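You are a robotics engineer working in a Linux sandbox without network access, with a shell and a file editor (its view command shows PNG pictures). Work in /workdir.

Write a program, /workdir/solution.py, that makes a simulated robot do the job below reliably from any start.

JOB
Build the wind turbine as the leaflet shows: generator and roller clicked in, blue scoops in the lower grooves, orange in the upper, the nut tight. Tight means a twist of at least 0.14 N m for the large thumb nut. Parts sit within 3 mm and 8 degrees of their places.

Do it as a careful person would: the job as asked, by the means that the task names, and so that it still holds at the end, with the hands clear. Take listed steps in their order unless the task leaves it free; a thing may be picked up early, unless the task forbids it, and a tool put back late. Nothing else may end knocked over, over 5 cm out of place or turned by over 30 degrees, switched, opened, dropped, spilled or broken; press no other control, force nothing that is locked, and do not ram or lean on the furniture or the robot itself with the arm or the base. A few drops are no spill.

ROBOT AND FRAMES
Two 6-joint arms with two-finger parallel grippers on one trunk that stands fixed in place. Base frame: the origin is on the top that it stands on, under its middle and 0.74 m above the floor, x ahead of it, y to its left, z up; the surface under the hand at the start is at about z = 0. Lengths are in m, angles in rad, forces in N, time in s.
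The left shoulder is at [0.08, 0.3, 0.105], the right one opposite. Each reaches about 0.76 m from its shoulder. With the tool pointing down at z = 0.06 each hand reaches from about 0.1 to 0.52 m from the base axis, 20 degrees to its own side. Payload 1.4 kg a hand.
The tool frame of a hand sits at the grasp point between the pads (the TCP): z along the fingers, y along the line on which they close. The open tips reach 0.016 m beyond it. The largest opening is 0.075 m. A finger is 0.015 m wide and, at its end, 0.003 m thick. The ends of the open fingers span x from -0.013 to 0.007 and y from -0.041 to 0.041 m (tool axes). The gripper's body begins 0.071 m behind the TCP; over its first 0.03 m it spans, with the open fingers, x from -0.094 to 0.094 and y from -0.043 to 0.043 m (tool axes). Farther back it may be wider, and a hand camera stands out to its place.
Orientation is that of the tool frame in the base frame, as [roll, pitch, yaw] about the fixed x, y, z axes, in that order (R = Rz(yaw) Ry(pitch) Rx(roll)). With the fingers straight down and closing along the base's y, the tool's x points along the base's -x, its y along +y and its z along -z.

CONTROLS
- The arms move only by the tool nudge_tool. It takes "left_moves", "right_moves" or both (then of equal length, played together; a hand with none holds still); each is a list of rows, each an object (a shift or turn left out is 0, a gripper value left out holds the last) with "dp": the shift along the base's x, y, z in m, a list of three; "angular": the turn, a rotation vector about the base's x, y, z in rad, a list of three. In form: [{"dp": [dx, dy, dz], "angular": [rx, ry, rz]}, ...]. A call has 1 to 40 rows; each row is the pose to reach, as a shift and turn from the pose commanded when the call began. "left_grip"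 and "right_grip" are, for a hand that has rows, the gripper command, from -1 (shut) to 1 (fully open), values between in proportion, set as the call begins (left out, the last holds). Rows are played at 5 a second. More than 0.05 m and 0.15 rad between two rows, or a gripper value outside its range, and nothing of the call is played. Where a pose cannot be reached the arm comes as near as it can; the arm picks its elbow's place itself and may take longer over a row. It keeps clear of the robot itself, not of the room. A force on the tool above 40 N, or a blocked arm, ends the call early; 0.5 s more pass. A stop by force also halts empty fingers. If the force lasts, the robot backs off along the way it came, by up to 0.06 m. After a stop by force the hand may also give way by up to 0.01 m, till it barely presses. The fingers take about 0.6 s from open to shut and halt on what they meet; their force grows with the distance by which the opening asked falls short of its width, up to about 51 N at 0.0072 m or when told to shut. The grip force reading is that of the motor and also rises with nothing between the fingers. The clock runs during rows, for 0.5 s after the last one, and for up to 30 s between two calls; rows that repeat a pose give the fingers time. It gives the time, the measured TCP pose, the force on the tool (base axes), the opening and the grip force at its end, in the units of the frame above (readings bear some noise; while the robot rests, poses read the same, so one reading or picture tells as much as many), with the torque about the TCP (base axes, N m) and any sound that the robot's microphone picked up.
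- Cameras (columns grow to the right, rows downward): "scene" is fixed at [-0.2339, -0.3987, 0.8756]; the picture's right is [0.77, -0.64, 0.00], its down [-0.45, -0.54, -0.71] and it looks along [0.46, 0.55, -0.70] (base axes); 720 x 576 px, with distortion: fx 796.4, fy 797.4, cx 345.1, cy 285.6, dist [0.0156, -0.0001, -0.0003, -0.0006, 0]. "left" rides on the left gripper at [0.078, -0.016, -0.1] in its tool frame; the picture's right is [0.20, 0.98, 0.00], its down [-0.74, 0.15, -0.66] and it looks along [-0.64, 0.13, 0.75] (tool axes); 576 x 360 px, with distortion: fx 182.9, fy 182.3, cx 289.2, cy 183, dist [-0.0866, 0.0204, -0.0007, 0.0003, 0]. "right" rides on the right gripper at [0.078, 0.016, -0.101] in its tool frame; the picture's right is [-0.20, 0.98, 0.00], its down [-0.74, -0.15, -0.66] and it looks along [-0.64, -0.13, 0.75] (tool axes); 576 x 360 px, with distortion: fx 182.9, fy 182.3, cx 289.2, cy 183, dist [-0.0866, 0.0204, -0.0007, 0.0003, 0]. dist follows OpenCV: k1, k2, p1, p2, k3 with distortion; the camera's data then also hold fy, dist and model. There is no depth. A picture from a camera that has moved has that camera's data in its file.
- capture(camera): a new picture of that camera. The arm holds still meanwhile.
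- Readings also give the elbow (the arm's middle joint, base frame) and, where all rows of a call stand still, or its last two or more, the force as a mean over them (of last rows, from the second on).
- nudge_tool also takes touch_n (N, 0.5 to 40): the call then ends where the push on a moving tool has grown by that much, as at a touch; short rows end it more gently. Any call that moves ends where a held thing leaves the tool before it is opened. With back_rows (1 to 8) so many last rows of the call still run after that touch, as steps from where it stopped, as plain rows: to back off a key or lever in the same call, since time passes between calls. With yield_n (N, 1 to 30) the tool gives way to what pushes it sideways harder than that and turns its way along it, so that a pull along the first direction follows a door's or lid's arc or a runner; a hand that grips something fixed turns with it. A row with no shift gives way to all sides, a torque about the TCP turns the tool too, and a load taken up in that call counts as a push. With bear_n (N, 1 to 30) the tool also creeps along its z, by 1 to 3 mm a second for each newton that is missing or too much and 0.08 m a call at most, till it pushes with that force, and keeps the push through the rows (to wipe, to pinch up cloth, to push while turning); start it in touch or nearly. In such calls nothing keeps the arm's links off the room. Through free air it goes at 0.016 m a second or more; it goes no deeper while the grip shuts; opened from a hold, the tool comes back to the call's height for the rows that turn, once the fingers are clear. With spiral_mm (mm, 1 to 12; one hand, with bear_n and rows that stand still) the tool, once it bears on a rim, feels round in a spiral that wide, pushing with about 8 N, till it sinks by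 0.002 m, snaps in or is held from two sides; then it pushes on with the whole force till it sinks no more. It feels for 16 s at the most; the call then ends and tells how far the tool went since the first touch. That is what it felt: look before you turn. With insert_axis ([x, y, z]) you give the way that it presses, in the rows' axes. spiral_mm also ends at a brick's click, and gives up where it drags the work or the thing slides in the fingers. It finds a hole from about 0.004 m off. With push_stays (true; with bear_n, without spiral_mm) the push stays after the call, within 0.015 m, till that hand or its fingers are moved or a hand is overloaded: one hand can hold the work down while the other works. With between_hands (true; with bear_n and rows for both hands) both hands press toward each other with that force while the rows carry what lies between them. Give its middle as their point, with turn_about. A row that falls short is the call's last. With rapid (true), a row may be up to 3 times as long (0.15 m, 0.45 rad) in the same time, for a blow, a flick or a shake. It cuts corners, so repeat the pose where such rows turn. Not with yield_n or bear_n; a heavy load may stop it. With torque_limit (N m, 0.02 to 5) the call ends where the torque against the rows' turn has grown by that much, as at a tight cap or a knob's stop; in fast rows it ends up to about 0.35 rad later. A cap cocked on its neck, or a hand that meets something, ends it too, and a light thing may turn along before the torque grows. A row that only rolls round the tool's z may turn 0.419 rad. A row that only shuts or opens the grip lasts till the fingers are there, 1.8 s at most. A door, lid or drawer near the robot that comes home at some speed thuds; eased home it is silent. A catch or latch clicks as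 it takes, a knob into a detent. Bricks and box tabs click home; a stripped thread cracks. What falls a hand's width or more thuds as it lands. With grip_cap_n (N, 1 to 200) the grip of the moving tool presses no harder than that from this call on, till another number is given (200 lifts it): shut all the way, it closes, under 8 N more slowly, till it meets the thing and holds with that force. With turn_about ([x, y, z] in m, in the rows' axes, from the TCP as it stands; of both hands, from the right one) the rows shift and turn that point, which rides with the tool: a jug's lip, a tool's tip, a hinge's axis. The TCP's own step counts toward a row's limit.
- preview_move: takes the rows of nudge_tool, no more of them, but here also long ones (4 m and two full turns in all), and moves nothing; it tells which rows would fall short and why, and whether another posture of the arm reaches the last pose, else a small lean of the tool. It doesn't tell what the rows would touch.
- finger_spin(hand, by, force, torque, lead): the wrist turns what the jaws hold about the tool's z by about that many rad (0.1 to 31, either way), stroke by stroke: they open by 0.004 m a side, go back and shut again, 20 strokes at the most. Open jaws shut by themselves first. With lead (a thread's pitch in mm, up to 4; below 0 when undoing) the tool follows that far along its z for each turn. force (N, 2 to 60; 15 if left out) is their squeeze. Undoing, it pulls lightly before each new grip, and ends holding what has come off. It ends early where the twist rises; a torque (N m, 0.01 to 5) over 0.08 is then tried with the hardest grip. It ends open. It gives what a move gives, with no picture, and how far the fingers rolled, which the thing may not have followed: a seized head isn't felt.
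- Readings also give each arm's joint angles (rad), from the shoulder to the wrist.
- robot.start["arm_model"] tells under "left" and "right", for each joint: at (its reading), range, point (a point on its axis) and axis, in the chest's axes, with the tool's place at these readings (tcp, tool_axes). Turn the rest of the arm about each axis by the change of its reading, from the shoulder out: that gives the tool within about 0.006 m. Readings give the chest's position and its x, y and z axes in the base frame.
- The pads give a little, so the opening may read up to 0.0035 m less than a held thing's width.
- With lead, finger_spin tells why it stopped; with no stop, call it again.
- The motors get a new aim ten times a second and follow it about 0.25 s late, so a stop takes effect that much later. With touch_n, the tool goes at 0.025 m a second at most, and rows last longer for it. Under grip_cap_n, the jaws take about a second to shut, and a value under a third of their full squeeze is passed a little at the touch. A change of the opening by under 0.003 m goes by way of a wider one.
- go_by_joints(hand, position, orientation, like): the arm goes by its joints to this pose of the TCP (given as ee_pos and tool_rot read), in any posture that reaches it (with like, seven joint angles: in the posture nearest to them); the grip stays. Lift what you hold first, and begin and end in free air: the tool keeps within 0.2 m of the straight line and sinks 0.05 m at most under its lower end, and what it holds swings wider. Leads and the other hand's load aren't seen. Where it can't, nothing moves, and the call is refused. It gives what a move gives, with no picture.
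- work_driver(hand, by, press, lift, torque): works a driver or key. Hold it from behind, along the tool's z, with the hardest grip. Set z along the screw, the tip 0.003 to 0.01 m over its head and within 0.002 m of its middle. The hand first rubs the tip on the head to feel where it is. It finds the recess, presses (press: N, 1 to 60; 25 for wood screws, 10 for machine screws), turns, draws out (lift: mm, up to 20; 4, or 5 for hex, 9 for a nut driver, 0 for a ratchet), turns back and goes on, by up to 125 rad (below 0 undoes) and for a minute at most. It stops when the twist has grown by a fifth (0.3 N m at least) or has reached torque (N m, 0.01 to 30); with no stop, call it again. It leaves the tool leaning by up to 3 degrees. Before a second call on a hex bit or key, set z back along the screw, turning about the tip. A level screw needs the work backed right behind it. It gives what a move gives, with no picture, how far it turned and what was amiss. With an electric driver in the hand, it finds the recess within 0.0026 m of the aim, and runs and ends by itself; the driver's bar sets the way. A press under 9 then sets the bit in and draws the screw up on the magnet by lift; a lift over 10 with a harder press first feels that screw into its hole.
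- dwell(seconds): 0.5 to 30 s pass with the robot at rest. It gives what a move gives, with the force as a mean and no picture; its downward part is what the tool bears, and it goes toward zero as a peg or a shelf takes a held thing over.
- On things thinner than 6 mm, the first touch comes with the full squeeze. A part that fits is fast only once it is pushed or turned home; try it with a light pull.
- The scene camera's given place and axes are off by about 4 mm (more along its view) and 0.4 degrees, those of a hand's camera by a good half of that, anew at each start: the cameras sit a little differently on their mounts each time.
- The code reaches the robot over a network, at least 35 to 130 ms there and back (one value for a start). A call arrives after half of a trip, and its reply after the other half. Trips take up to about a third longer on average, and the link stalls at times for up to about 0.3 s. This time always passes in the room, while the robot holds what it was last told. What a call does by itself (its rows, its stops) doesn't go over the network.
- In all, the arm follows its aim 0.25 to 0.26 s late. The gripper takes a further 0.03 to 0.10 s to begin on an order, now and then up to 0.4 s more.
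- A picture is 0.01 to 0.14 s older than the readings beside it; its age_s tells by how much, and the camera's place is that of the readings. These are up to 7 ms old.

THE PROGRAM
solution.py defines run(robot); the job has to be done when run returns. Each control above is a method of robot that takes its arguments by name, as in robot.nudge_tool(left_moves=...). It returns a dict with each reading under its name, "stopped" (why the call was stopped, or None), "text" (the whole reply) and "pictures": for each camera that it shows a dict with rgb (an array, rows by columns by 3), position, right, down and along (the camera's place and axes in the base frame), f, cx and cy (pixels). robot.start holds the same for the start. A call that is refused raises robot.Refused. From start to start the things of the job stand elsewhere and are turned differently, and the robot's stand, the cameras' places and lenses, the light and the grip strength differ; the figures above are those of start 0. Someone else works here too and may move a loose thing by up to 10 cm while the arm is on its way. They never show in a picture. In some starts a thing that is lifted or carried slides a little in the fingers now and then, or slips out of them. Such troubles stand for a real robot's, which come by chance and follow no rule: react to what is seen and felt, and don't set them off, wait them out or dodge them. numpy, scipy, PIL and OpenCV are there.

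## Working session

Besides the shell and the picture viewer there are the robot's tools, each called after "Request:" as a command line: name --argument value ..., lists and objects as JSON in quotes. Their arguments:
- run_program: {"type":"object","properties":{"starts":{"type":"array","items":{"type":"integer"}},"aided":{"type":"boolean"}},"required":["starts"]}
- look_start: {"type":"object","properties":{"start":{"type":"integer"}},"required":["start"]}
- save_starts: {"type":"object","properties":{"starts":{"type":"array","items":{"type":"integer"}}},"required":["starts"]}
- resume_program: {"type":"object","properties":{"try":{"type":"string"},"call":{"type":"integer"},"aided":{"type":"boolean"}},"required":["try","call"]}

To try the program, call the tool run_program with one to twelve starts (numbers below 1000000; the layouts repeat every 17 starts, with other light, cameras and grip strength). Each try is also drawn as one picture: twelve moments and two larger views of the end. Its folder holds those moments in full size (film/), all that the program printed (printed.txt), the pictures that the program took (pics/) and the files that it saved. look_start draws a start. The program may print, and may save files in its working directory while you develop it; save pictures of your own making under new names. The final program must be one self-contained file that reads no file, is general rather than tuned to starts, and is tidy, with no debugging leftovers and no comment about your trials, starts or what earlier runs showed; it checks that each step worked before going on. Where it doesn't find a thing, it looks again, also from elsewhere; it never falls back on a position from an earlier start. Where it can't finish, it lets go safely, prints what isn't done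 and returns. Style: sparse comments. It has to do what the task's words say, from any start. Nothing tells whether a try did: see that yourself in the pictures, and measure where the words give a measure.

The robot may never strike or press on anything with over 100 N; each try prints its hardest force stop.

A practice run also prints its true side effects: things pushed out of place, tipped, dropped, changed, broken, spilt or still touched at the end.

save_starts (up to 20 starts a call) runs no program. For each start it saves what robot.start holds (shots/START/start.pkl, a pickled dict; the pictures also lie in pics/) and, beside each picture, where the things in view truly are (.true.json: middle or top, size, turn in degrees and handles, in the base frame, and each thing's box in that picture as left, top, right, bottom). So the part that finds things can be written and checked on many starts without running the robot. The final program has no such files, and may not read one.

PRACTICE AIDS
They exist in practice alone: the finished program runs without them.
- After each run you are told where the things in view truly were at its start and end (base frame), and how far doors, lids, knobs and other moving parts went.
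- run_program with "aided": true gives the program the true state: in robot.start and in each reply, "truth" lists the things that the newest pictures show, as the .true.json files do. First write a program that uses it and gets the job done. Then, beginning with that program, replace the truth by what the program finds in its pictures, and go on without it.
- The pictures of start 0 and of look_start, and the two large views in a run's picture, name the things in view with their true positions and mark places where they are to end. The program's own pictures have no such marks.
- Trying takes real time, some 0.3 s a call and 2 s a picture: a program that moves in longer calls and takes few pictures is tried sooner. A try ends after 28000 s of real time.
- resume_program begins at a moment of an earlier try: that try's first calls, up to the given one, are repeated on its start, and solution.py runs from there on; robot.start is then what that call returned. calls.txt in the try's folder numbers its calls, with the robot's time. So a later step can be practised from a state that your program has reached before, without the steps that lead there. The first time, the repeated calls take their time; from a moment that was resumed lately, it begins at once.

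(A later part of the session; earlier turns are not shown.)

```bash
cd /workdir && ls && wc -l dev/*.py && cat dev/h_plan.py
```

```text
build.py
dev
dev_029
dev_035
dev_036
dev_037
dev_041
dev_042
dev_043
dev_044
dev_046
dev_050
dev_052
dev_old
pics
runs
shots
solution.py
start0
stub.py
tmp
   170 dev/a_core.py
   224 dev/b_shapes.py
   274 dev/c_vision.py
    96 dev/d_body.py
   198 dev/e_find.py
   257 dev/f_arm.py
   230 dev/g_cell.py
   183 dev/h_plan.py
   497 dev/i_job.py
    29 dev/x_ba.py
   141 dev/x_dev.py
    56 dev/x_fake.py
    34 dev/x_probe.py
     8 dev/x_sheet.py
    47 dev/x_util.py
  2444 total
from g_cell import *


# --------------------------------------------------------- choosing grasps

# Width between the pads and height of the finger tips on the part (mm); squeeze (N); leans of the hand (degrees),
# the best first; and leans that are good enough to move the part on the table.
Hold = collections.namedtuple('Hold', 'width tip squeeze tilts spare_tilts')
HOLDS = {
    'generator': Hold(28, 12, 40, (0, 10, 20), (35, 50)),
    'roller': Hold(14, 2, 40, (10, 0, 20), (35, 50)),
    'bearing': Hold(22, 1, 25, (45, 40, 35), (25, 10, 0)),
    'wheel': Hold(56, 1.5, 25, (45, 40, 35), (25, 10, 0)),
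    'plate': Hold(18, 43, 40, (37, 42, 20), (0, 55)),
    'blue': Hold(2, 42, 30, (30, 7, 40, 20, 0), (50, 60)),
    'orange': Hold(2, 42, 30, (30, 40, 20, 10, 0), (50, 60)),
    'disc': Hold(18, 4, 40, (22, 30, 38), (10, 0)),
    'nut': Hold(30, 2.5, 25, (25, 32, 40), (10, 0)),
    'lying scoop': Hold(36, 36, 20, (), ()),
}
PINCH = np.array([0, 0, 0.012])
Plan = collections.namedtuple('Plan', 'cost arm part grasp spot')


def grasp_pose(point, yaw, tilt):
    """The tool's pose that has the lowest point of the finger tips at this point of a part."""
    R = hand_rotation(yaw, tilt)
    forward_by = min(7, 1 + tilt / DEG / 7)
    return Pose(point - R @ (forward_by, 0, 16) * MM + (7 - forward_by) * MM * np.sin(tilt) * UP, R)


def grasps(kind):
    """Ways to hold a part as (cost, the tool's pose in the part's frame)."""
    hold = HOLDS[kind]
    for rank, tilt in enumerate(np.array(hold.tilts + hold.spare_tilts) * DEG):
        spare = 7 * (rank >= len(hold.tilts))
        if kind in SCOOPS:
            for arc, side in itertools.product(np.linspace(-45, 45, 7) * DEG, (-1, 1)):
                yaw = arc + side * np.pi / 2
                pinch = polar(arc, 15.4, hold.tip) + polar(yaw, 5.5 * tilt - 3.6)
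                yield 0.3 * rank + arc ** 2 + spare, grasp_pose(pinch * MM, yaw, tilt)
        else:
            for yaw in np.arange(0, 120, 15) * DEG if kind == 'plate' else (0,):
                yield 0.5 * rank + spare, grasp_pose(hold.tip * MM * UP, yaw, tilt)


def lies(part):
    return part.world.lean > 35 * DEG


def held_as(part):
    return 'lying scoop' if part.kind in SCOOPS and lies(part) else part.kind


def side_grasps(part):
    """Ways to hold a lying part across its axis."""
    pinch = part.world(MM * np.array([4.5 * (part.kind in SCOOPS), 0, HOLDS[held_as(part)].tip + 4.5]))
    for side, tilt in itertools.product((0, np.pi), (-40, -32, -20, 0, 25, 40, 48)):
        R = hand_rotation(heading(part.world.R[:, 2]) + side, tilt * DEG)
        yield part.world.inv() @ Pose(pinch - R @ PINCH, R)


def seated(kind, grasp):
    """The grasp once the pads have shut: they tip a scoop's curved wall a little outward."""
    pinch = grasp(PINCH)
    tip = np.cross(unit(pinch * (1, 1, 0)), UP) * (2 * DEG if kind in SCOOPS else 0)
    return Pose(pinch, rot_exp(tip)) @ Pose(-pinch) @ grasp


def turns(kind):
    """Turns about its axis that leave a part as it was."""
    yaws = (0,) if kind in SCOOPS else THIRDS if kind == 'plate' else np.arange(0, 360, 12) * DEG
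    return [upright((0, 0, 0), yaw) for yaw in yaws]


def open_gap(kind):
    return min((HOLDS[kind].width + 16) * MM, WIDEST)


def release_gap(kind):
    return (HOLDS[kind].width + 8) * MM


def hover_height(kind):
    return SHAPES[kind].height + (12 - HOLDS[kind].tip) * MM


def effort(arm, poses, rises, obstacles, gap, slack=1.0):
    """How awkward each tool pose is, taken at each of these heights above it; infinite where it can't be taken."""
    postures = [[arm.tool.angles_for(pose.raised(dz)) for dz in rises] for pose in poses]
    room = np.array([min(map(arm.tool.room, column)) for column in postures])
    costs, within = np.full(len(poses), np.inf), np.flatnonzero(room > 0.04 * slack)
    if len(within):
        free = arm.clearance([q for i in within for q in postures[i]], obstacles, gap).reshape(len(within), -1).min(1)
        twisted = np.array([[*postures[i][0][4:], 15 * poses[i].R[2, 1]] for i in within])
        costs[within] = 0.1 / room[within] + 8 * MM / np.clip(free, MM, 0.03) + 0.15 * norm(twisted) ** 2
        costs[within] += np.where(free > 2.5 * MM * slack, [arm.dislike(poses[i]) for i in within], np.inf)
    return costs


def easiest(arm, places, holds, rises, obstacles, gap):
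    """For each grasp, the least effort among these poses of the part, and the number of that pose."""
    poses = [place @ grasp for grasp in holds for place in places]
    costs = effort(arm, poses, rises, obstacles, gap).reshape(len(holds), -1)
    return costs.min(1), costs.argmin(1)


def free_spots(cell, kind, without, count=10):
    """Places on the table that have room for a part and lie well within the reach of the building arm."""
    root = arm_root(cell.arms[0].hand) * (1, 1, 0)
    spots = root + polar(np.arange(-80, 81, 5)[:, None] * DEG, np.arange(0.22, 0.47, 0.03), 0.01).reshape(-1, 3)
    room = np.min([solid.distance(thing.world.local(spots)) for thing in cell.fixtures + cell.bounds + cell.things()
                   if thing is not without for solid in thing.shape.solids], axis=0) - SHAPES[kind].radius
    merit = np.where(room > 0.015, np.minimum(room, 0.06) - 0.1 * norm(spots - cell.base.world.p), -np.inf)
    chosen = []
    while len(chosen) < count and np.isfinite(merit.max()):
        chosen.append(spots[merit.argmax()] * (1, 1, 0))
        merit[norm(spots - chosen[-1]) < 0.08] = -np.inf
    return chosen


def standing(kind, spots):
    """Different poses of a part on these spots."""
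    span = 360 if kind in SCOOPS else 120 if kind == 'plate' else 1
    return [upright(spot, yaw) for spot in spots for yaw in np.arange(0, span, 30) * DEG]


def table_efforts(arm, part, poses, holds):
    """The least effort for each pose of a part on the table and each grasp, and the turn that goes with it."""
    kind, obstacles = part.kind, [thing for thing in arm.cell.obstacles() if thing is not part]
    results = [easiest(arm, [pose @ turn for turn in turns(kind)], holds,
                       np.linspace(min(pose.p[2], 5 * MM), hover_height(kind), 3), obstacles, open_gap(kind))
               for pose in poses]
    return np.array([costs for costs, _ in results]), np.array([turn for _, turn in results])


def plan_righting(cell, part):
    """The easiest way to stand a lying part up, or else to lay it with its foot outward, from where that is easy."""
    kind, name, root = part.kind, held_as(part), arm_root(cell.arms[0].hand)
    if kind in (*SCOOPS, 'roller') and part.world.R[:2, 2] @ (part.world.p - root)[:2] > 0:
        part.state = part.state @ Pose(part.shape.height * UP, rot_x(np.pi))
    stood = rot_y(-part.world.lean) @ rot_z(-heading(part.world.R[:, 2])) @ part.world.R
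    leans = {0: 0, 90: 12} if kind in SCOOPS else {0: 0, 12: 1, 24: 3, 90: 12}
    ends, end_costs = [], []
    for spot, lean, yaw in itertools.product(free_spots(cell, kind, part, 6), leans, np.arange(-6, 6) * np.pi / 6):
        ends.append(resting(kind, spot, rot_z(heading(root - spot) + yaw) @ rot_y(lean * DEG) @ stood))
        end_costs.append(leans[lean] + 2 * abs(yaw) * (lean == 90) + 2 * norm(spot - part.world.p))
    setting = (3 * MM, hover_height(kind)), [thing for thing in cell.obstacles() if thing is not part], open_gap(name)
    plans = [Plan(np.inf, None, part, None, None)]
    for (arm, detour), grasp in itertools.product(zip(cell.arms, (0, 3)), side_grasps(part)):
        cost = effort(arm, [part.world @ grasp], *setting)[0] + detour
        if ends and np.isfinite(cost):
            costs = effort(arm, [end @ grasp for end in ends], *setting) + end_costs + cost
            plans.append(Plan(costs.min(), arm, part, grasp, ends[costs.argmin()]))
    return min(plans, key=lambda plan: plan.cost)


def plan_fetch(cell, kind, holds, own_costs, fitting_costs):
    """The easiest way to get a part into the building hand: at once, or by way of a spot on the table."""
    builder, plans, later_costs = cell.arms[0], [], own_costs + fitting_costs
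    parts = [part for part in cell.loose if part.kind == kind]
    for part in parts:
        if lies(part):
            return plan_righting(cell, part)
        (costs,), (turn,) = table_efforts(builder, part, [part.world], holds)
        best = np.argmin(costs + later_costs)
        plans.append(Plan((costs + later_costs)[best], builder, part, turns(kind)[turn[best]] @ holds[best], None))
    finals = np.argsort(later_costs)[:2]
    for arm, detour in zip(cell.arms, (3, 6)):
        for part in parts:
            if min(plan.cost for plan in plans) < later_costs.min() + detour + 1.5:
                break
            (costs,), (turn,) = table_efforts(arm, part, [part.world], holds)
            firsts = [i for i in np.argsort(costs + 0.3 * np.minimum(own_costs, 2))[:3] if np.isfinite(costs[i])]
            poses = standing(kind, free_spots(cell, kind, part))
            if firsts and poses:
                onward = table_efforts(builder, part, poses, [holds[i] for i in finals])[0] + later_costs[finals]
                totals = table_efforts(arm, part, poses, [holds[i] for i in firsts])[0] + costs[firsts]
                totals += (onward.min(1) + 2 * norm([pose.p - part.world.p for pose in poses]))[:, None]
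                spot, first = np.unravel_index(totals.argmin(), totals.shape)
                best = firsts[first]
                plans.append(Plan(totals.min() + detour, arm, part, turns(kind)[turn[best]] @ holds[best], poses[spot]))
    return min(plans, key=lambda plan: plan.cost)
```

```bash
cd /workdir && cat dev/i_job.py
```

```text
from h_plan import *


# ---------------------------------------------------------- handling parts

def grip_motions(part):
    """How a held part can move, one a column: along the pads, across them, up; sway, pitch, and spin about its axis."""
    axes = np.array([np.cross((0, 1, 0), part.state.R[:, 2]), (0, 1, 0), part.state.R[:, 2]])
    pivots = np.outer((1, 1, 0), PINCH - part.state.p)
    return np.hstack([np.vstack([axes.T, 0 * axes]) * MM, twists_about(pivots, axes) * DEG])


def grip_doubt(part, *deviations):
    """Covariance of a held part from the standard deviations of those motions in mm and degrees."""
    A = grip_motions(part) * deviations
    return A @ A.T


def notice_shift(cell, views, things, guesses, wide, tolerated=NARROW):
    """Moves the first of the things, which carries the others, if their edges show much better somewhere else."""
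    part, before, belief = things[0], things[0].state, cell.belief

    def refit(state, cov, reaches=NARROW):
        part.state = state
        outlines = Belief().assume(part, cov).fit(cell.sightings(views, things), reaches)
        return sum(o.evidence for o in outlines), agrees(outlines, None, 0.6), part.state

    least = refit(before, belief.cov[belief.slots[part], belief.slots[part]] + wide / 100, tolerated)[0]
    evidence, fits, state = max((refit(guess, wide) for guess in guesses), key=lambda result: result[0])
    part.state = before
    shifted = fits and evidence > 1.3 * least + 1
    if shifted:
        debug('slid', part.kind, round(least, 1), round(evidence, 1), state.minus(before) / np.repeat([MM, DEG], 3))
        part.state = state
        belief.loosen(part, wide)
    return shifted


def observe(arm, reaches=NARROW, scene=False):
    """Looks with the hand's camera, and with the scene's if asked; gives the things that are not where expected."""
    views, part = [arm.cell.view(arm)] + ([arm.cell.view()] if scene else []), arm.held
    if part and part.kind != 'bearing':
        slides = [part.state.shifted(-drop * MM * arm.tool.world.R[2]) for drop in (0, 3, 6)]
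        notice_shift(arm.cell, views[:1], [part], slides, grip_doubt(part, 0.8, 0.3, 4, 1, 2.5, 4))
    return arm.cell.look(*views, reaches=reaches)


def take_over(arm, part, grasp):
    """The pads centre the part and line it up with themselves; along them it stays where it stood."""
    cell, motions = arm.cell, grip_motions(Node(grasp.inv()))
    keep = motions @ np.diag([0.5 if part.kind in SCOOPS else 1, 0, 1, 0, 1, 1]) @ np.linalg.inv(motions)
    cell.belief.attach(part, arm.tool, keep)
    part.state = seated(part.kind, grasp).inv().plus(keep @ part.state.minus(grasp.inv()))
    deviations = (1.2, 0.5, 1.3, 1.5, 1.3, 5) if part.kind in SCOOPS else (0.8, 0.4, 0.7, 1, 1, 3)
    cell.belief.loosen(part, grip_doubt(part, *deviations))
    cell.loose.remove(part)
    arm.held, arm.held_gap = part, arm.gap


def between_pads(arm, kind):
    return max(HOLDS[kind].width - 3.5, 1.3) < arm.gap / MM < HOLDS[kind].width + 4.5


def pick(arm, part, grasp):
    cell, planned, name = arm.cell, part.world, held_as(part)
    gap, hover = open_gap(name), (planned @ grasp).raised(hover_height(part.kind))
    if arm.gap > max(gap, 0.044):
        arm.grip(max(gap, 0.04))
    higher = [hover.raised(dz) for dz in np.arange(1, 6) * 0.01]
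    arm.travel([hover, *itertools.takewhile(lambda pose: arm.can_take(pose, 8 * MM, gap), higher)][-1])
    arm.grip(gap)
    cell.belief.loosen(part, doubt(3, 0, 0, 15))
    observe(arm, WIDE, scene=True)
    moved = part.world.minus(planned)
    if part not in cell.loose or norm(moved[:3]) > 8 * MM or norm(moved[3:]) > 12 * DEG:
        raise Setback(f'the {part.kind} is not where it was')
    if not arm.would_go((part.world @ grasp).shifted(-4 * MM * unit(part.world.p))):
        arm.shun()
        raise Setback(f'the {part.kind} is too near the robot for this grasp')
    arm.slide((part.world @ grasp).raised(hover_height(part.kind)), 0.05)
    arm.slide((part.world @ grasp).raised(6 * MM), 0.025)
    # From this low, the bearing's seal is seen too flatly to tell whether it is still there.
    there = part not in cell.update([cell.view(arm)])[1] or part.kind == 'bearing'
    if there:
        arm.sink(PINCH, (part.world @ grasp)(PINCH) + 0.6 * MM * UP)
        arm.play([arm.aim] * 6, 0, grip_cap_n=HOLDS[name].squeeze)
        debug('closed', (arm.tool.world.inv() @ part.world).minus(grasp.inv())[:3] / MM, 'gap', round(arm.gap / MM, 1))
    if not between_pads(arm, name):
        arm.grip(gap)
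        arm.slide(hover, 0.04)
        observe(arm, WIDE, scene=True)
        arm.shun()
        raise Setback(f'the fingers missed the {part.kind}' if there else f'the {part.kind} is not where it was')
    take_over(arm, part, grasp)
    arm.opening = gap
    arm.lift(0.02, 0.04)
    observe(arm, WIDE)


def set_down(arm, poses=None):
    cell, part = arm.cell, arm.held
    poses = poses or standing(part.kind, free_spots(cell, part.kind, part)) + [arm.stopover] * bool(arm.stopover)
    costs, turn = table_efforts(arm, part, poses, [part.state.inv()])
    if np.isinf(costs.min(initial=np.inf)):
        raise Setback(f'there is no room to put down the {part.kind}')
    pose = poses[costs.argmin()] @ turns(part.kind)[turn[costs.argmin(), 0]]
    arm.travel(pose.raised(0.02) @ part.state.inv())
    observe(arm, scene=True)
    arm.slide(pose.raised(6 * MM) @ part.state.inv(), 0.02)
    arm.sink(part.state.p, pose.p - 4 * MM * UP, 4 * MM, press=2)
    part.state, part.parent, arm.held = part.world if lies(part) else on_table(part.world), None, None
    cell.loose.append(part)
    cell.belief.assume(part, leeway(part, 3, 10))
    arm.grip(arm.opening)
    arm.lift(hover_height(part.kind) + 0.01)
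    observe(arm)


def fetch(cell, kind, holds, own_costs, fitting_costs):
    """Gets a part of this kind into the building hand, held so that it can be fitted."""
    builder, helper = cell.arms
    for _ in range(4):
        cell.search(kind)
        plan = plan_fetch(cell, kind, holds, own_costs, fitting_costs)
        if np.isinf(plan.cost):
            cell.lose(plan.part)
            raise Setback(f'there is no way to grasp the {kind}')
        debug('plan', kind, round(plan.cost, 1), plan.arm.hand, (plan.part.world.p[:2] / MM).round(), 'tilt', round(np.arccos(-plan.grasp.R[2, 2]) / DEG), 'arc', round(heading(plan.grasp((0.004, 0, 0.016))) / DEG), 'spot', plan.spot and (plan.spot.p / MM).round())
        cell.make_way_for(plan.arm)
        if plan.arm is helper and helper.surveys < 2:
            cell.survey(helper, lambda: helper.surveys >= 2)
            continue
        plan.arm.stopover = plan.spot
        try:
            pick(plan.arm, plan.part, plan.grasp)
        except cell.robot.Refused:
            plan.arm.shun()
            raise
        if plan.spot is None:
            return
        set_down(plan.arm, [plan.spot])
    raise Setback(f'the {kind} could not be brought within reach')


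# ---------------------------------------------------------------- building

SOCKET, SHAFT_TOP, THREAD_TOP, PITCH = (0.035, 0, 0), 0.198, 0.192, 0.00125
IDLE_TWIST, TIGHT_TWIST, PLATE_PLAY = 0.1, 0.33, 3.5 * DEG
# The leaflet's steps: kind, and height of the part's foot (mm).
LEAFLET = (('generator', 16), ('roller', 42), ('bearing', 37), ('wheel', 45), ('plate', 58), *[('blue', 61)] * 3,
           ('plate', 114), *[('orange', 117)] * 3, ('disc', 170), ('nut', 184))
# Where a part is tried next if it comes down on the rim: along the pads and across them (mm).
SEARCH = ((0, 0), (-1.2, 0), (1.2, 0), (-0.5, -1.1), (0.5, 1.1), (-1, 1.1), (1, -1.1), (0, 0), (-2.3, -0.5), (2.3, 0.5),
          (-2.3, 0.8), (2.3, -0.8))
CLICKERS, SLIDERS = ('generator', 'roller'), ('bearing', 'wheel')


def due_yaw(plates_below):
    """The first plate lines up with the base; the second is turned against it by half the way between two grooves."""
    return plates_below[-1].state.yaw + THIRDS[1] / 2 if plates_below else 0.0


class Step:
    """Fits one part."""

    def __init__(self, cell, kind, height):
        self.cell, self.arm, self.kind = cell, cell.arms[0], kind
        self.seat = self.part = self.grasp = None
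        self.tried = self.threaded = self.tight = False
        self.plates = [part for part in cell.fitted if part.kind == 'plate']
        if kind in SCOOPS:
            seats, self.depth = [Node(turn @ GROOVE, self.plates[-1]) for turn in turns('plate')], GROOVE_DEPTH
            self.seats = [s for s in seats if all(norm(s.world.p - part.world.p) > 0.01 for part in cell.fitted)]
            return
        parent, pose = cell.base, upright(height * MM * UP, due_yaw(self.plates))
        self.depth = SHAFT_TOP - height * MM
        if kind == 'generator':
            pose, self.depth = pose.shifted(SOCKET), 5 * MM
        elif kind == 'roller':
            parent, pose, self.depth = cell.fitted[0], pose.raised(-LEAFLET[0][1] * MM), 9 * MM
        self.seats = [Node(pose @ turn, parent) for turn in turns(kind)]

    def efforts(self, holds, slack=0.5):
        """The effort of fitting with each grasp (rows) at each seat (columns)."""
        rises = (self.depth - 0.07 if self.kind in SLIDERS else 0, self.depth + 0.012)
        poses = [seat.world @ grasp for grasp in holds for seat in self.seats]
        obstacles = [thing for thing in self.cell.obstacles() if thing is not self.part]
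        return effort(self.arm, poses, rises, obstacles, release_gap(self.kind), slack).reshape(len(holds), -1)

    def over(self, height):
        """The tool's pose that holds the part this high over its seat."""
        return self.seat.world.raised(height) @ (self.arm.held.state.inv() if self.arm.held else self.grasp)

    def offset(self):
        return self.arm.held.world.p - self.seat.world.p

    def allow_spin(self):
        """The plates spin freely on the shaft, so any touch may turn them."""
        for plate in self.plates:
            self.cell.belief.loosen(plate, doubt(0.1, 0, 0, 3 if plate is self.seat.parent else 2))

    def has_spun(self, plate, views):
        guesses = [plate.state @ upright((0, 0, 0), yaw) for yaw in np.arange(-60, 60, 10) * DEG]
        tier = [plate] + [part for part in self.cell.fitted if part.parent is plate]
        return notice_shift(self.cell, views, tier, guesses, doubt(0.01, yaw=8), tolerated=(2,))

    def approach(self):
        """Carries the part to the easiest of its seats; a scoop stops a little outside the rotor."""
        arm = self.arm
        (costs,) = self.efforts([arm.held.state.inv()])
        if np.isinf(costs.min()):
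            raise Setback(f'the {self.kind} sits badly in the fingers')
        self.seat = self.seats[sweep(costs)[0] if self.kind == 'nut' else costs.argmin()]
        pose = self.over(self.depth + 0.012)
        aside = pose.shifted(0.012 * unit((self.seat.world.p - self.cell.base.world.p) * (1, 1, 0)))
        arm.travel(aside if self.kind in SCOOPS and arm.can_take(aside, 2 * MM) else pose)
        self.allow_spin()
        observe(arm, (8, 4, 2), scene=True)

    def enter(self):
        """Brings the part past the rim of its seat, feeling round if it comes down on it."""
        arm = self.arm
        dip = SHAFT_TOP - THREAD_TOP if self.kind == 'nut' else min(self.depth, 8 * MM)
        for along, across in SEARCH:
            shift = rot_z(arm.tool.world.yaw) @ (along, across, 0) * MM
            arm.slide(self.over(self.depth + 7 * MM).shifted(shift), 0.02)
            observe(arm)
            if self.offset()[2] < self.depth + 4.5 * MM or arm.held.world.lean > 1.5 * DEG:
                arm.slide(self.over(self.depth + 7 * MM).shifted(shift), 0.02)
            note(self, 'lined')
            arm.sink(arm.held.state.p, self.seat.world.p + shift + (self.depth - dip - 2 * MM) * UP, dip + 2 * MM)
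            note(self, 'entered')
            if self.offset()[2] < self.depth - 0.6 * dip or self.clicked():
                return
            arm.lift(6 * MM, 0.02)
            self.cell.belief.loosen(arm.held, grip_doubt(arm.held, 0.3, 0.1, 0.5, 0.3, 1.5, 1))
            self.allow_spin()
        raise Setback(f'the {self.kind} did not go in')

    def lower(self):
        """Down the shaft as far as the hand can go."""
        arm = self.arm
        if self.kind in SLIDERS:
            heights = np.linspace(self.depth - 8 * MM, 0, 60)
            free = arm.clearance([arm.tool.angles_for(self.over(h)) for h in heights], [self.cell.base], 0.06)
            arm.slide(self.over(heights[np.argmax(np.r_[free[1:], 0] < 8 * MM)]), 0.04)
        else:
            arm.slide(self.over(min(6 * MM, self.offset()[2])), 0.04)
            arm.sink(arm.held.state.p, self.seat.world.p, self.depth, press=14)
        note(self, 'lowered')

    def misturn(self):
        return wrap(due_yaw(self.plates[:-1]) - self.plates[-1].state.yaw, THIRDS[1])

    def true_up(self):
        """Turns the plate back to its place by the scoop that stands in it."""
        plate, off = self.plates[-1], self.misturn()
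        steps = int(abs(off) / PLATE_PLAY)
        for _ in range(steps):
            before, plate.state = plate.state, plate.state @ upright((0, 0, 0), off / steps)
            if not self.arm.can_take(self.over(MM), 1.5 * MM, release_gap(self.kind)):
                plate.state = before
                break
            self.arm.slide(self.over(MM), 0.01)
            note(self, 'trued')

    def bring_in(self):
        self.approach()
        if self.kind in SCOOPS and self.has_spun(self.plates[-1], [self.cell.view(self.arm)]):
            self.approach()
        self.part, self.threaded = self.arm.held, False
        # A part that slips out this close over its seat mostly drops into it; the next look tells.
        with contextlib.suppress(Slipped):
            self.enter()
            with contextlib.suppress(Setback):
                if self.kind == 'nut':
                    self.arm.play(self.stroke(self.part.state.inv()))
                elif self.kind in SCOOPS:
                    self.true_up()
                elif self.kind not in CLICKERS:
                    self.threaded = True
                    self.lower()

    def place(self):
        """Fetches the part and leaves it in its seat. One that won't go in is put down, to be taken anew."""
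        cell, arm = self.cell, self.arm
        if not arm.held:
            costs, holds = zip(*grasps(self.kind))
            fitting = self.efforts([seated(self.kind, grasp) for grasp in holds], 1.5).min(1)
            fetch(cell, self.kind, holds, np.array(costs), fitting)
        try:
            self.bring_in()
        except Setback:
            if arm.held:
                arm.shun()
                set_down(arm)
            raise
        rest = THREAD_TOP - self.seat.state.p[2] if self.kind == 'nut' else 0
        self.part.state, self.part.parent, arm.held = self.seat.state.raised(rest), self.seat.parent, None
        cell.fitted.append(self.part)
        self.let_go()

    def let_go(self):
        """Opens the fingers; round a scoop they ease first, or it springs back and kicks the plate round."""
        if self.kind in SCOOPS:
            self.arm.grip(0, 2)
        self.arm.grip(release_gap(self.kind))
        self.cell.belief.assume(self.part, self.play_in_seat())
        self.allow_spin()

    def play_in_seat(self):
        return doubt(0.4, 1.5, 2, 5) if self.kind in SCOOPS else doubt(0.2, 1.5, 0.3, 5)

    def clicked(self):
        return self.kind in CLICKERS and self.cell.clicks > CLICKERS.index(self.kind)

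    def regrip(self, squeeze):
        """Shuts the fingers on the placed part, if it is there."""
        self.arm.grip(0, squeeze)
        if not between_pads(self.arm, self.kind):
            self.arm.grip(open_gap(self.kind))
            self.arm.lift(0.03)
            self.disown()

    def disown(self):
        """Counts the part as loose again, so that it is sought and taken anew."""
        cell, part = self.cell, self.part
        part.state, part.parent = part.world, None
        cell.fitted.remove(part)
        cell.loose.append(part)
        cell.belief.assume(part, doubt(2, 3, 2, 8))
        observe(self.arm, WIDE, scene=True)
        raise Setback(f'the {self.kind} is not in its seat')

    def click_in(self):
        """Presses the part till it clicks, taking it a little higher each time."""
        arm = self.arm
        for _ in range(3):
            if self.clicked():
                return
            arm.lift(2 * MM, 0.01)
            self.regrip(HOLDS[self.kind].squeeze)
            start = arm.aim
            for push in np.arange(2, 15, 2) * MM:
                if not self.clicked() and arm.force[2] < 26:
                    arm.play(arm.ramp(start.raised(-push), 0.01) + [start.raised(-push)])
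            note(self, 'pressed')
            arm.play([arm.aim] + arm.ramp(start, 0.02) + [start], release_gap(self.kind))

    def stroke(self, grasp):
        """Aims that turn the nut clockwise as far as the arm can follow."""
        seats = [self.seats[i] for i in sweep(self.efforts([grasp])[0])]
        yaws = np.unwrap([seat.world.yaw for seat in seats])
        axis = np.r_[self.seat.world.p[:2], self.part.world.p[2] - MM]
        return [self.arm.aim_for(upright(axis, yaw) @ grasp) for yaw in np.arange(yaws[0], yaws[-1] - 0.05, -0.13)]

    def screw_on(self):
        """Runs the nut down stroke by stroke and tightens it. Free strokes show the joints' own friction."""
        arm, nut, idle, firm = self.arm, self.part, [IDLE_TWIST], False
        for count in range(70):
            aims = self.stroke(grasp_pose(2 * MM * UP, 0, 35 * DEG))
            arm.play([arm.aim] * 2 + arm.ramp(min(aims, key=lambda aim: norm(aim.minus(arm.aim))), 0.05), 0.042)
            if self.tight:
                return
            arm.play([aim for aim in aims[::-1] if aim.minus(arm.aim)[5] > 0] + aims[:1])
            if firm or count % 5 == 0:
                self.cell.belief.loosen(nut, doubt(0, 1, 0, 0))
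                observe(arm)
                note(self, 'stroke')
            self.regrip(40 if firm else 25)
            if firm:
                self.tight = self.tighten(aims, np.median(idle))
            else:
                firm = bool(arm.play(aims, torque_limit=0.15)['stopped']) or arm.torque[2] > np.median(idle) + 0.12
                idle.append(arm.torque[2])
                nut.state = nut.state.raised(-PITCH * 0.13 * (len(aims) - 1) / (2 * np.pi))
        arm.grip(0.042)
        raise Setback('the nut did not get tight')

    def tighten(self, aims, idle):
        """Turns on in small steps till the twist, less the joints' own friction, is well over what is asked."""
        for before, after in zip(aims, aims[1:]):
            for share in (1 / 3, 2 / 3, 1):
                if self.arm.play([before.plus(share * after.minus(before))])['stopped']:
                    return False
                debug('twist', self.arm.torque[2], idle)
                if self.arm.torque[2] > idle + TIGHT_TWIST:
                    return True
        return False

    def check(self):
        """Draws the hand back and makes sure that the part shows in its seat."""
        arm, part = self.arm, self.part
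        for rise in (hover_height(self.kind), 0.02):
            arm.lift(rise)
            views = [self.cell.view(arm), self.cell.view()]
            for plate in self.plates if self.kind in SCOOPS else ():
                self.has_spun(plate, views)
            odd = self.cell.look(*views)
            off = part.state.minus(self.seat.state)
            debug('let go', part.kind, part in odd, off / np.repeat([MM, DEG], 3))
            shows = part not in odd and norm(off[:3]) < 2.5 * MM and norm(off[3:5]) < 7 * DEG
            if self.clicked() if self.kind in CLICKERS else shows:
                return
            self.cell.belief.assume(part, self.play_in_seat())
        debug('CHECK FAILED')
        if self.threaded or self.tight:
            part.state = self.seat.state
            print(f'The {self.kind} is on the shaft, but could not be seen to sit at its height.')
        else:
            self.disown()

    def square_tier(self):
        """Takes a tier's last scoop again if its plate has been knocked askew."""
        arm, (costs, holds) = self.arm, zip(*grasps(self.kind))
        for _ in range(4):
            efforts = self.efforts(holds)[:, 0] + costs
            debug('askew', round(self.misturn() / DEG), efforts.min().round(1))
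            if abs(self.misturn()) < 1.5 * PLATE_PLAY or np.isinf(efforts.min()):
                break
            self.grasp = holds[efforts.argmin()]
            arm.travel(self.over(0.02))
            observe(arm)
            arm.slide(self.over(0.015), 0.02)
            arm.sink(PINCH, self.over(MM)(PINCH))
            arm.grip(0, 10)
            if between_pads(arm, self.kind):
                self.true_up()
            self.let_go()
            self.check()
        if abs(self.misturn()) > 2 * PLATE_PLAY:
            print(f'The plate with the {self.kind} scoops is left turned by {abs(self.misturn()) / DEG:.0f} degrees.')

    def run(self):
        self.cell.maybe_fallen, self.tried = self.kind if self.tried else None, True
        if self.part not in self.cell.fitted:
            self.place()
        if self.kind == 'nut':
            self.screw_on()
        elif self.kind in CLICKERS:
            self.click_in()
        self.check()
        if self.kind in SCOOPS and len(self.seats) == 1:
            self.square_tier()


def sweep(costs):
    """The numbers of the easy turns next to the easiest, in clockwise order."""
    easy, first, last = costs < costs.min() + 1.5, costs.argmin(), costs.argmin()
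    while easy[(first + 1) % len(costs)] and first - last < 5:
        first += 1
    while easy[last - 1] and first - last < 10:
        last -= 1
    return np.arange(first, last - 1, -1) % len(costs)


def persist(cell, action, tries=10):
    for arm in cell.arms:
        arm.shunned.clear()
    for left in reversed(range(tries)):
        try:
            for arm in cell.arms:
                if arm.held and arm.stopover:
                    set_down(arm)
            return action()
        except (Setback, cell.robot.Refused) as trouble:
            if not left:
                raise
            print(f'Trying again: {trouble}.')


def withdraw(cell):
    """Empties the hands, on a free spot or else on whatever is below, and takes them away."""
    for arm in cell.arms:
        with contextlib.suppress(Setback, cell.robot.Refused):
            if arm.held:
                set_down(arm)
        try:
            if arm.held:
                arm.play(arm.ramp(arm.aim.raised(-arm.held.world.p[2]), 0.025), touch_n=8)
                arm.held = None
                arm.grip(arm.opening)
            cell.park(arm)
        except (Setback, cell.robot.Refused) as trouble:
            print(f'The {arm.hand} arm stays where it is: {trouble}.')


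def run(robot):
    cell, done = Cell(robot), 0
    try:
        persist(cell, cell.explore, 2)
        for step in LEAFLET:
            persist(cell, Step(cell, *step).run)
            done += 1
    except (Setback, robot.Refused) as trouble:
        print(f'Stopped: {trouble}. Not fitted:', ', '.join(step[0] for step in LEAFLET[done:]))
    withdraw(cell)
```

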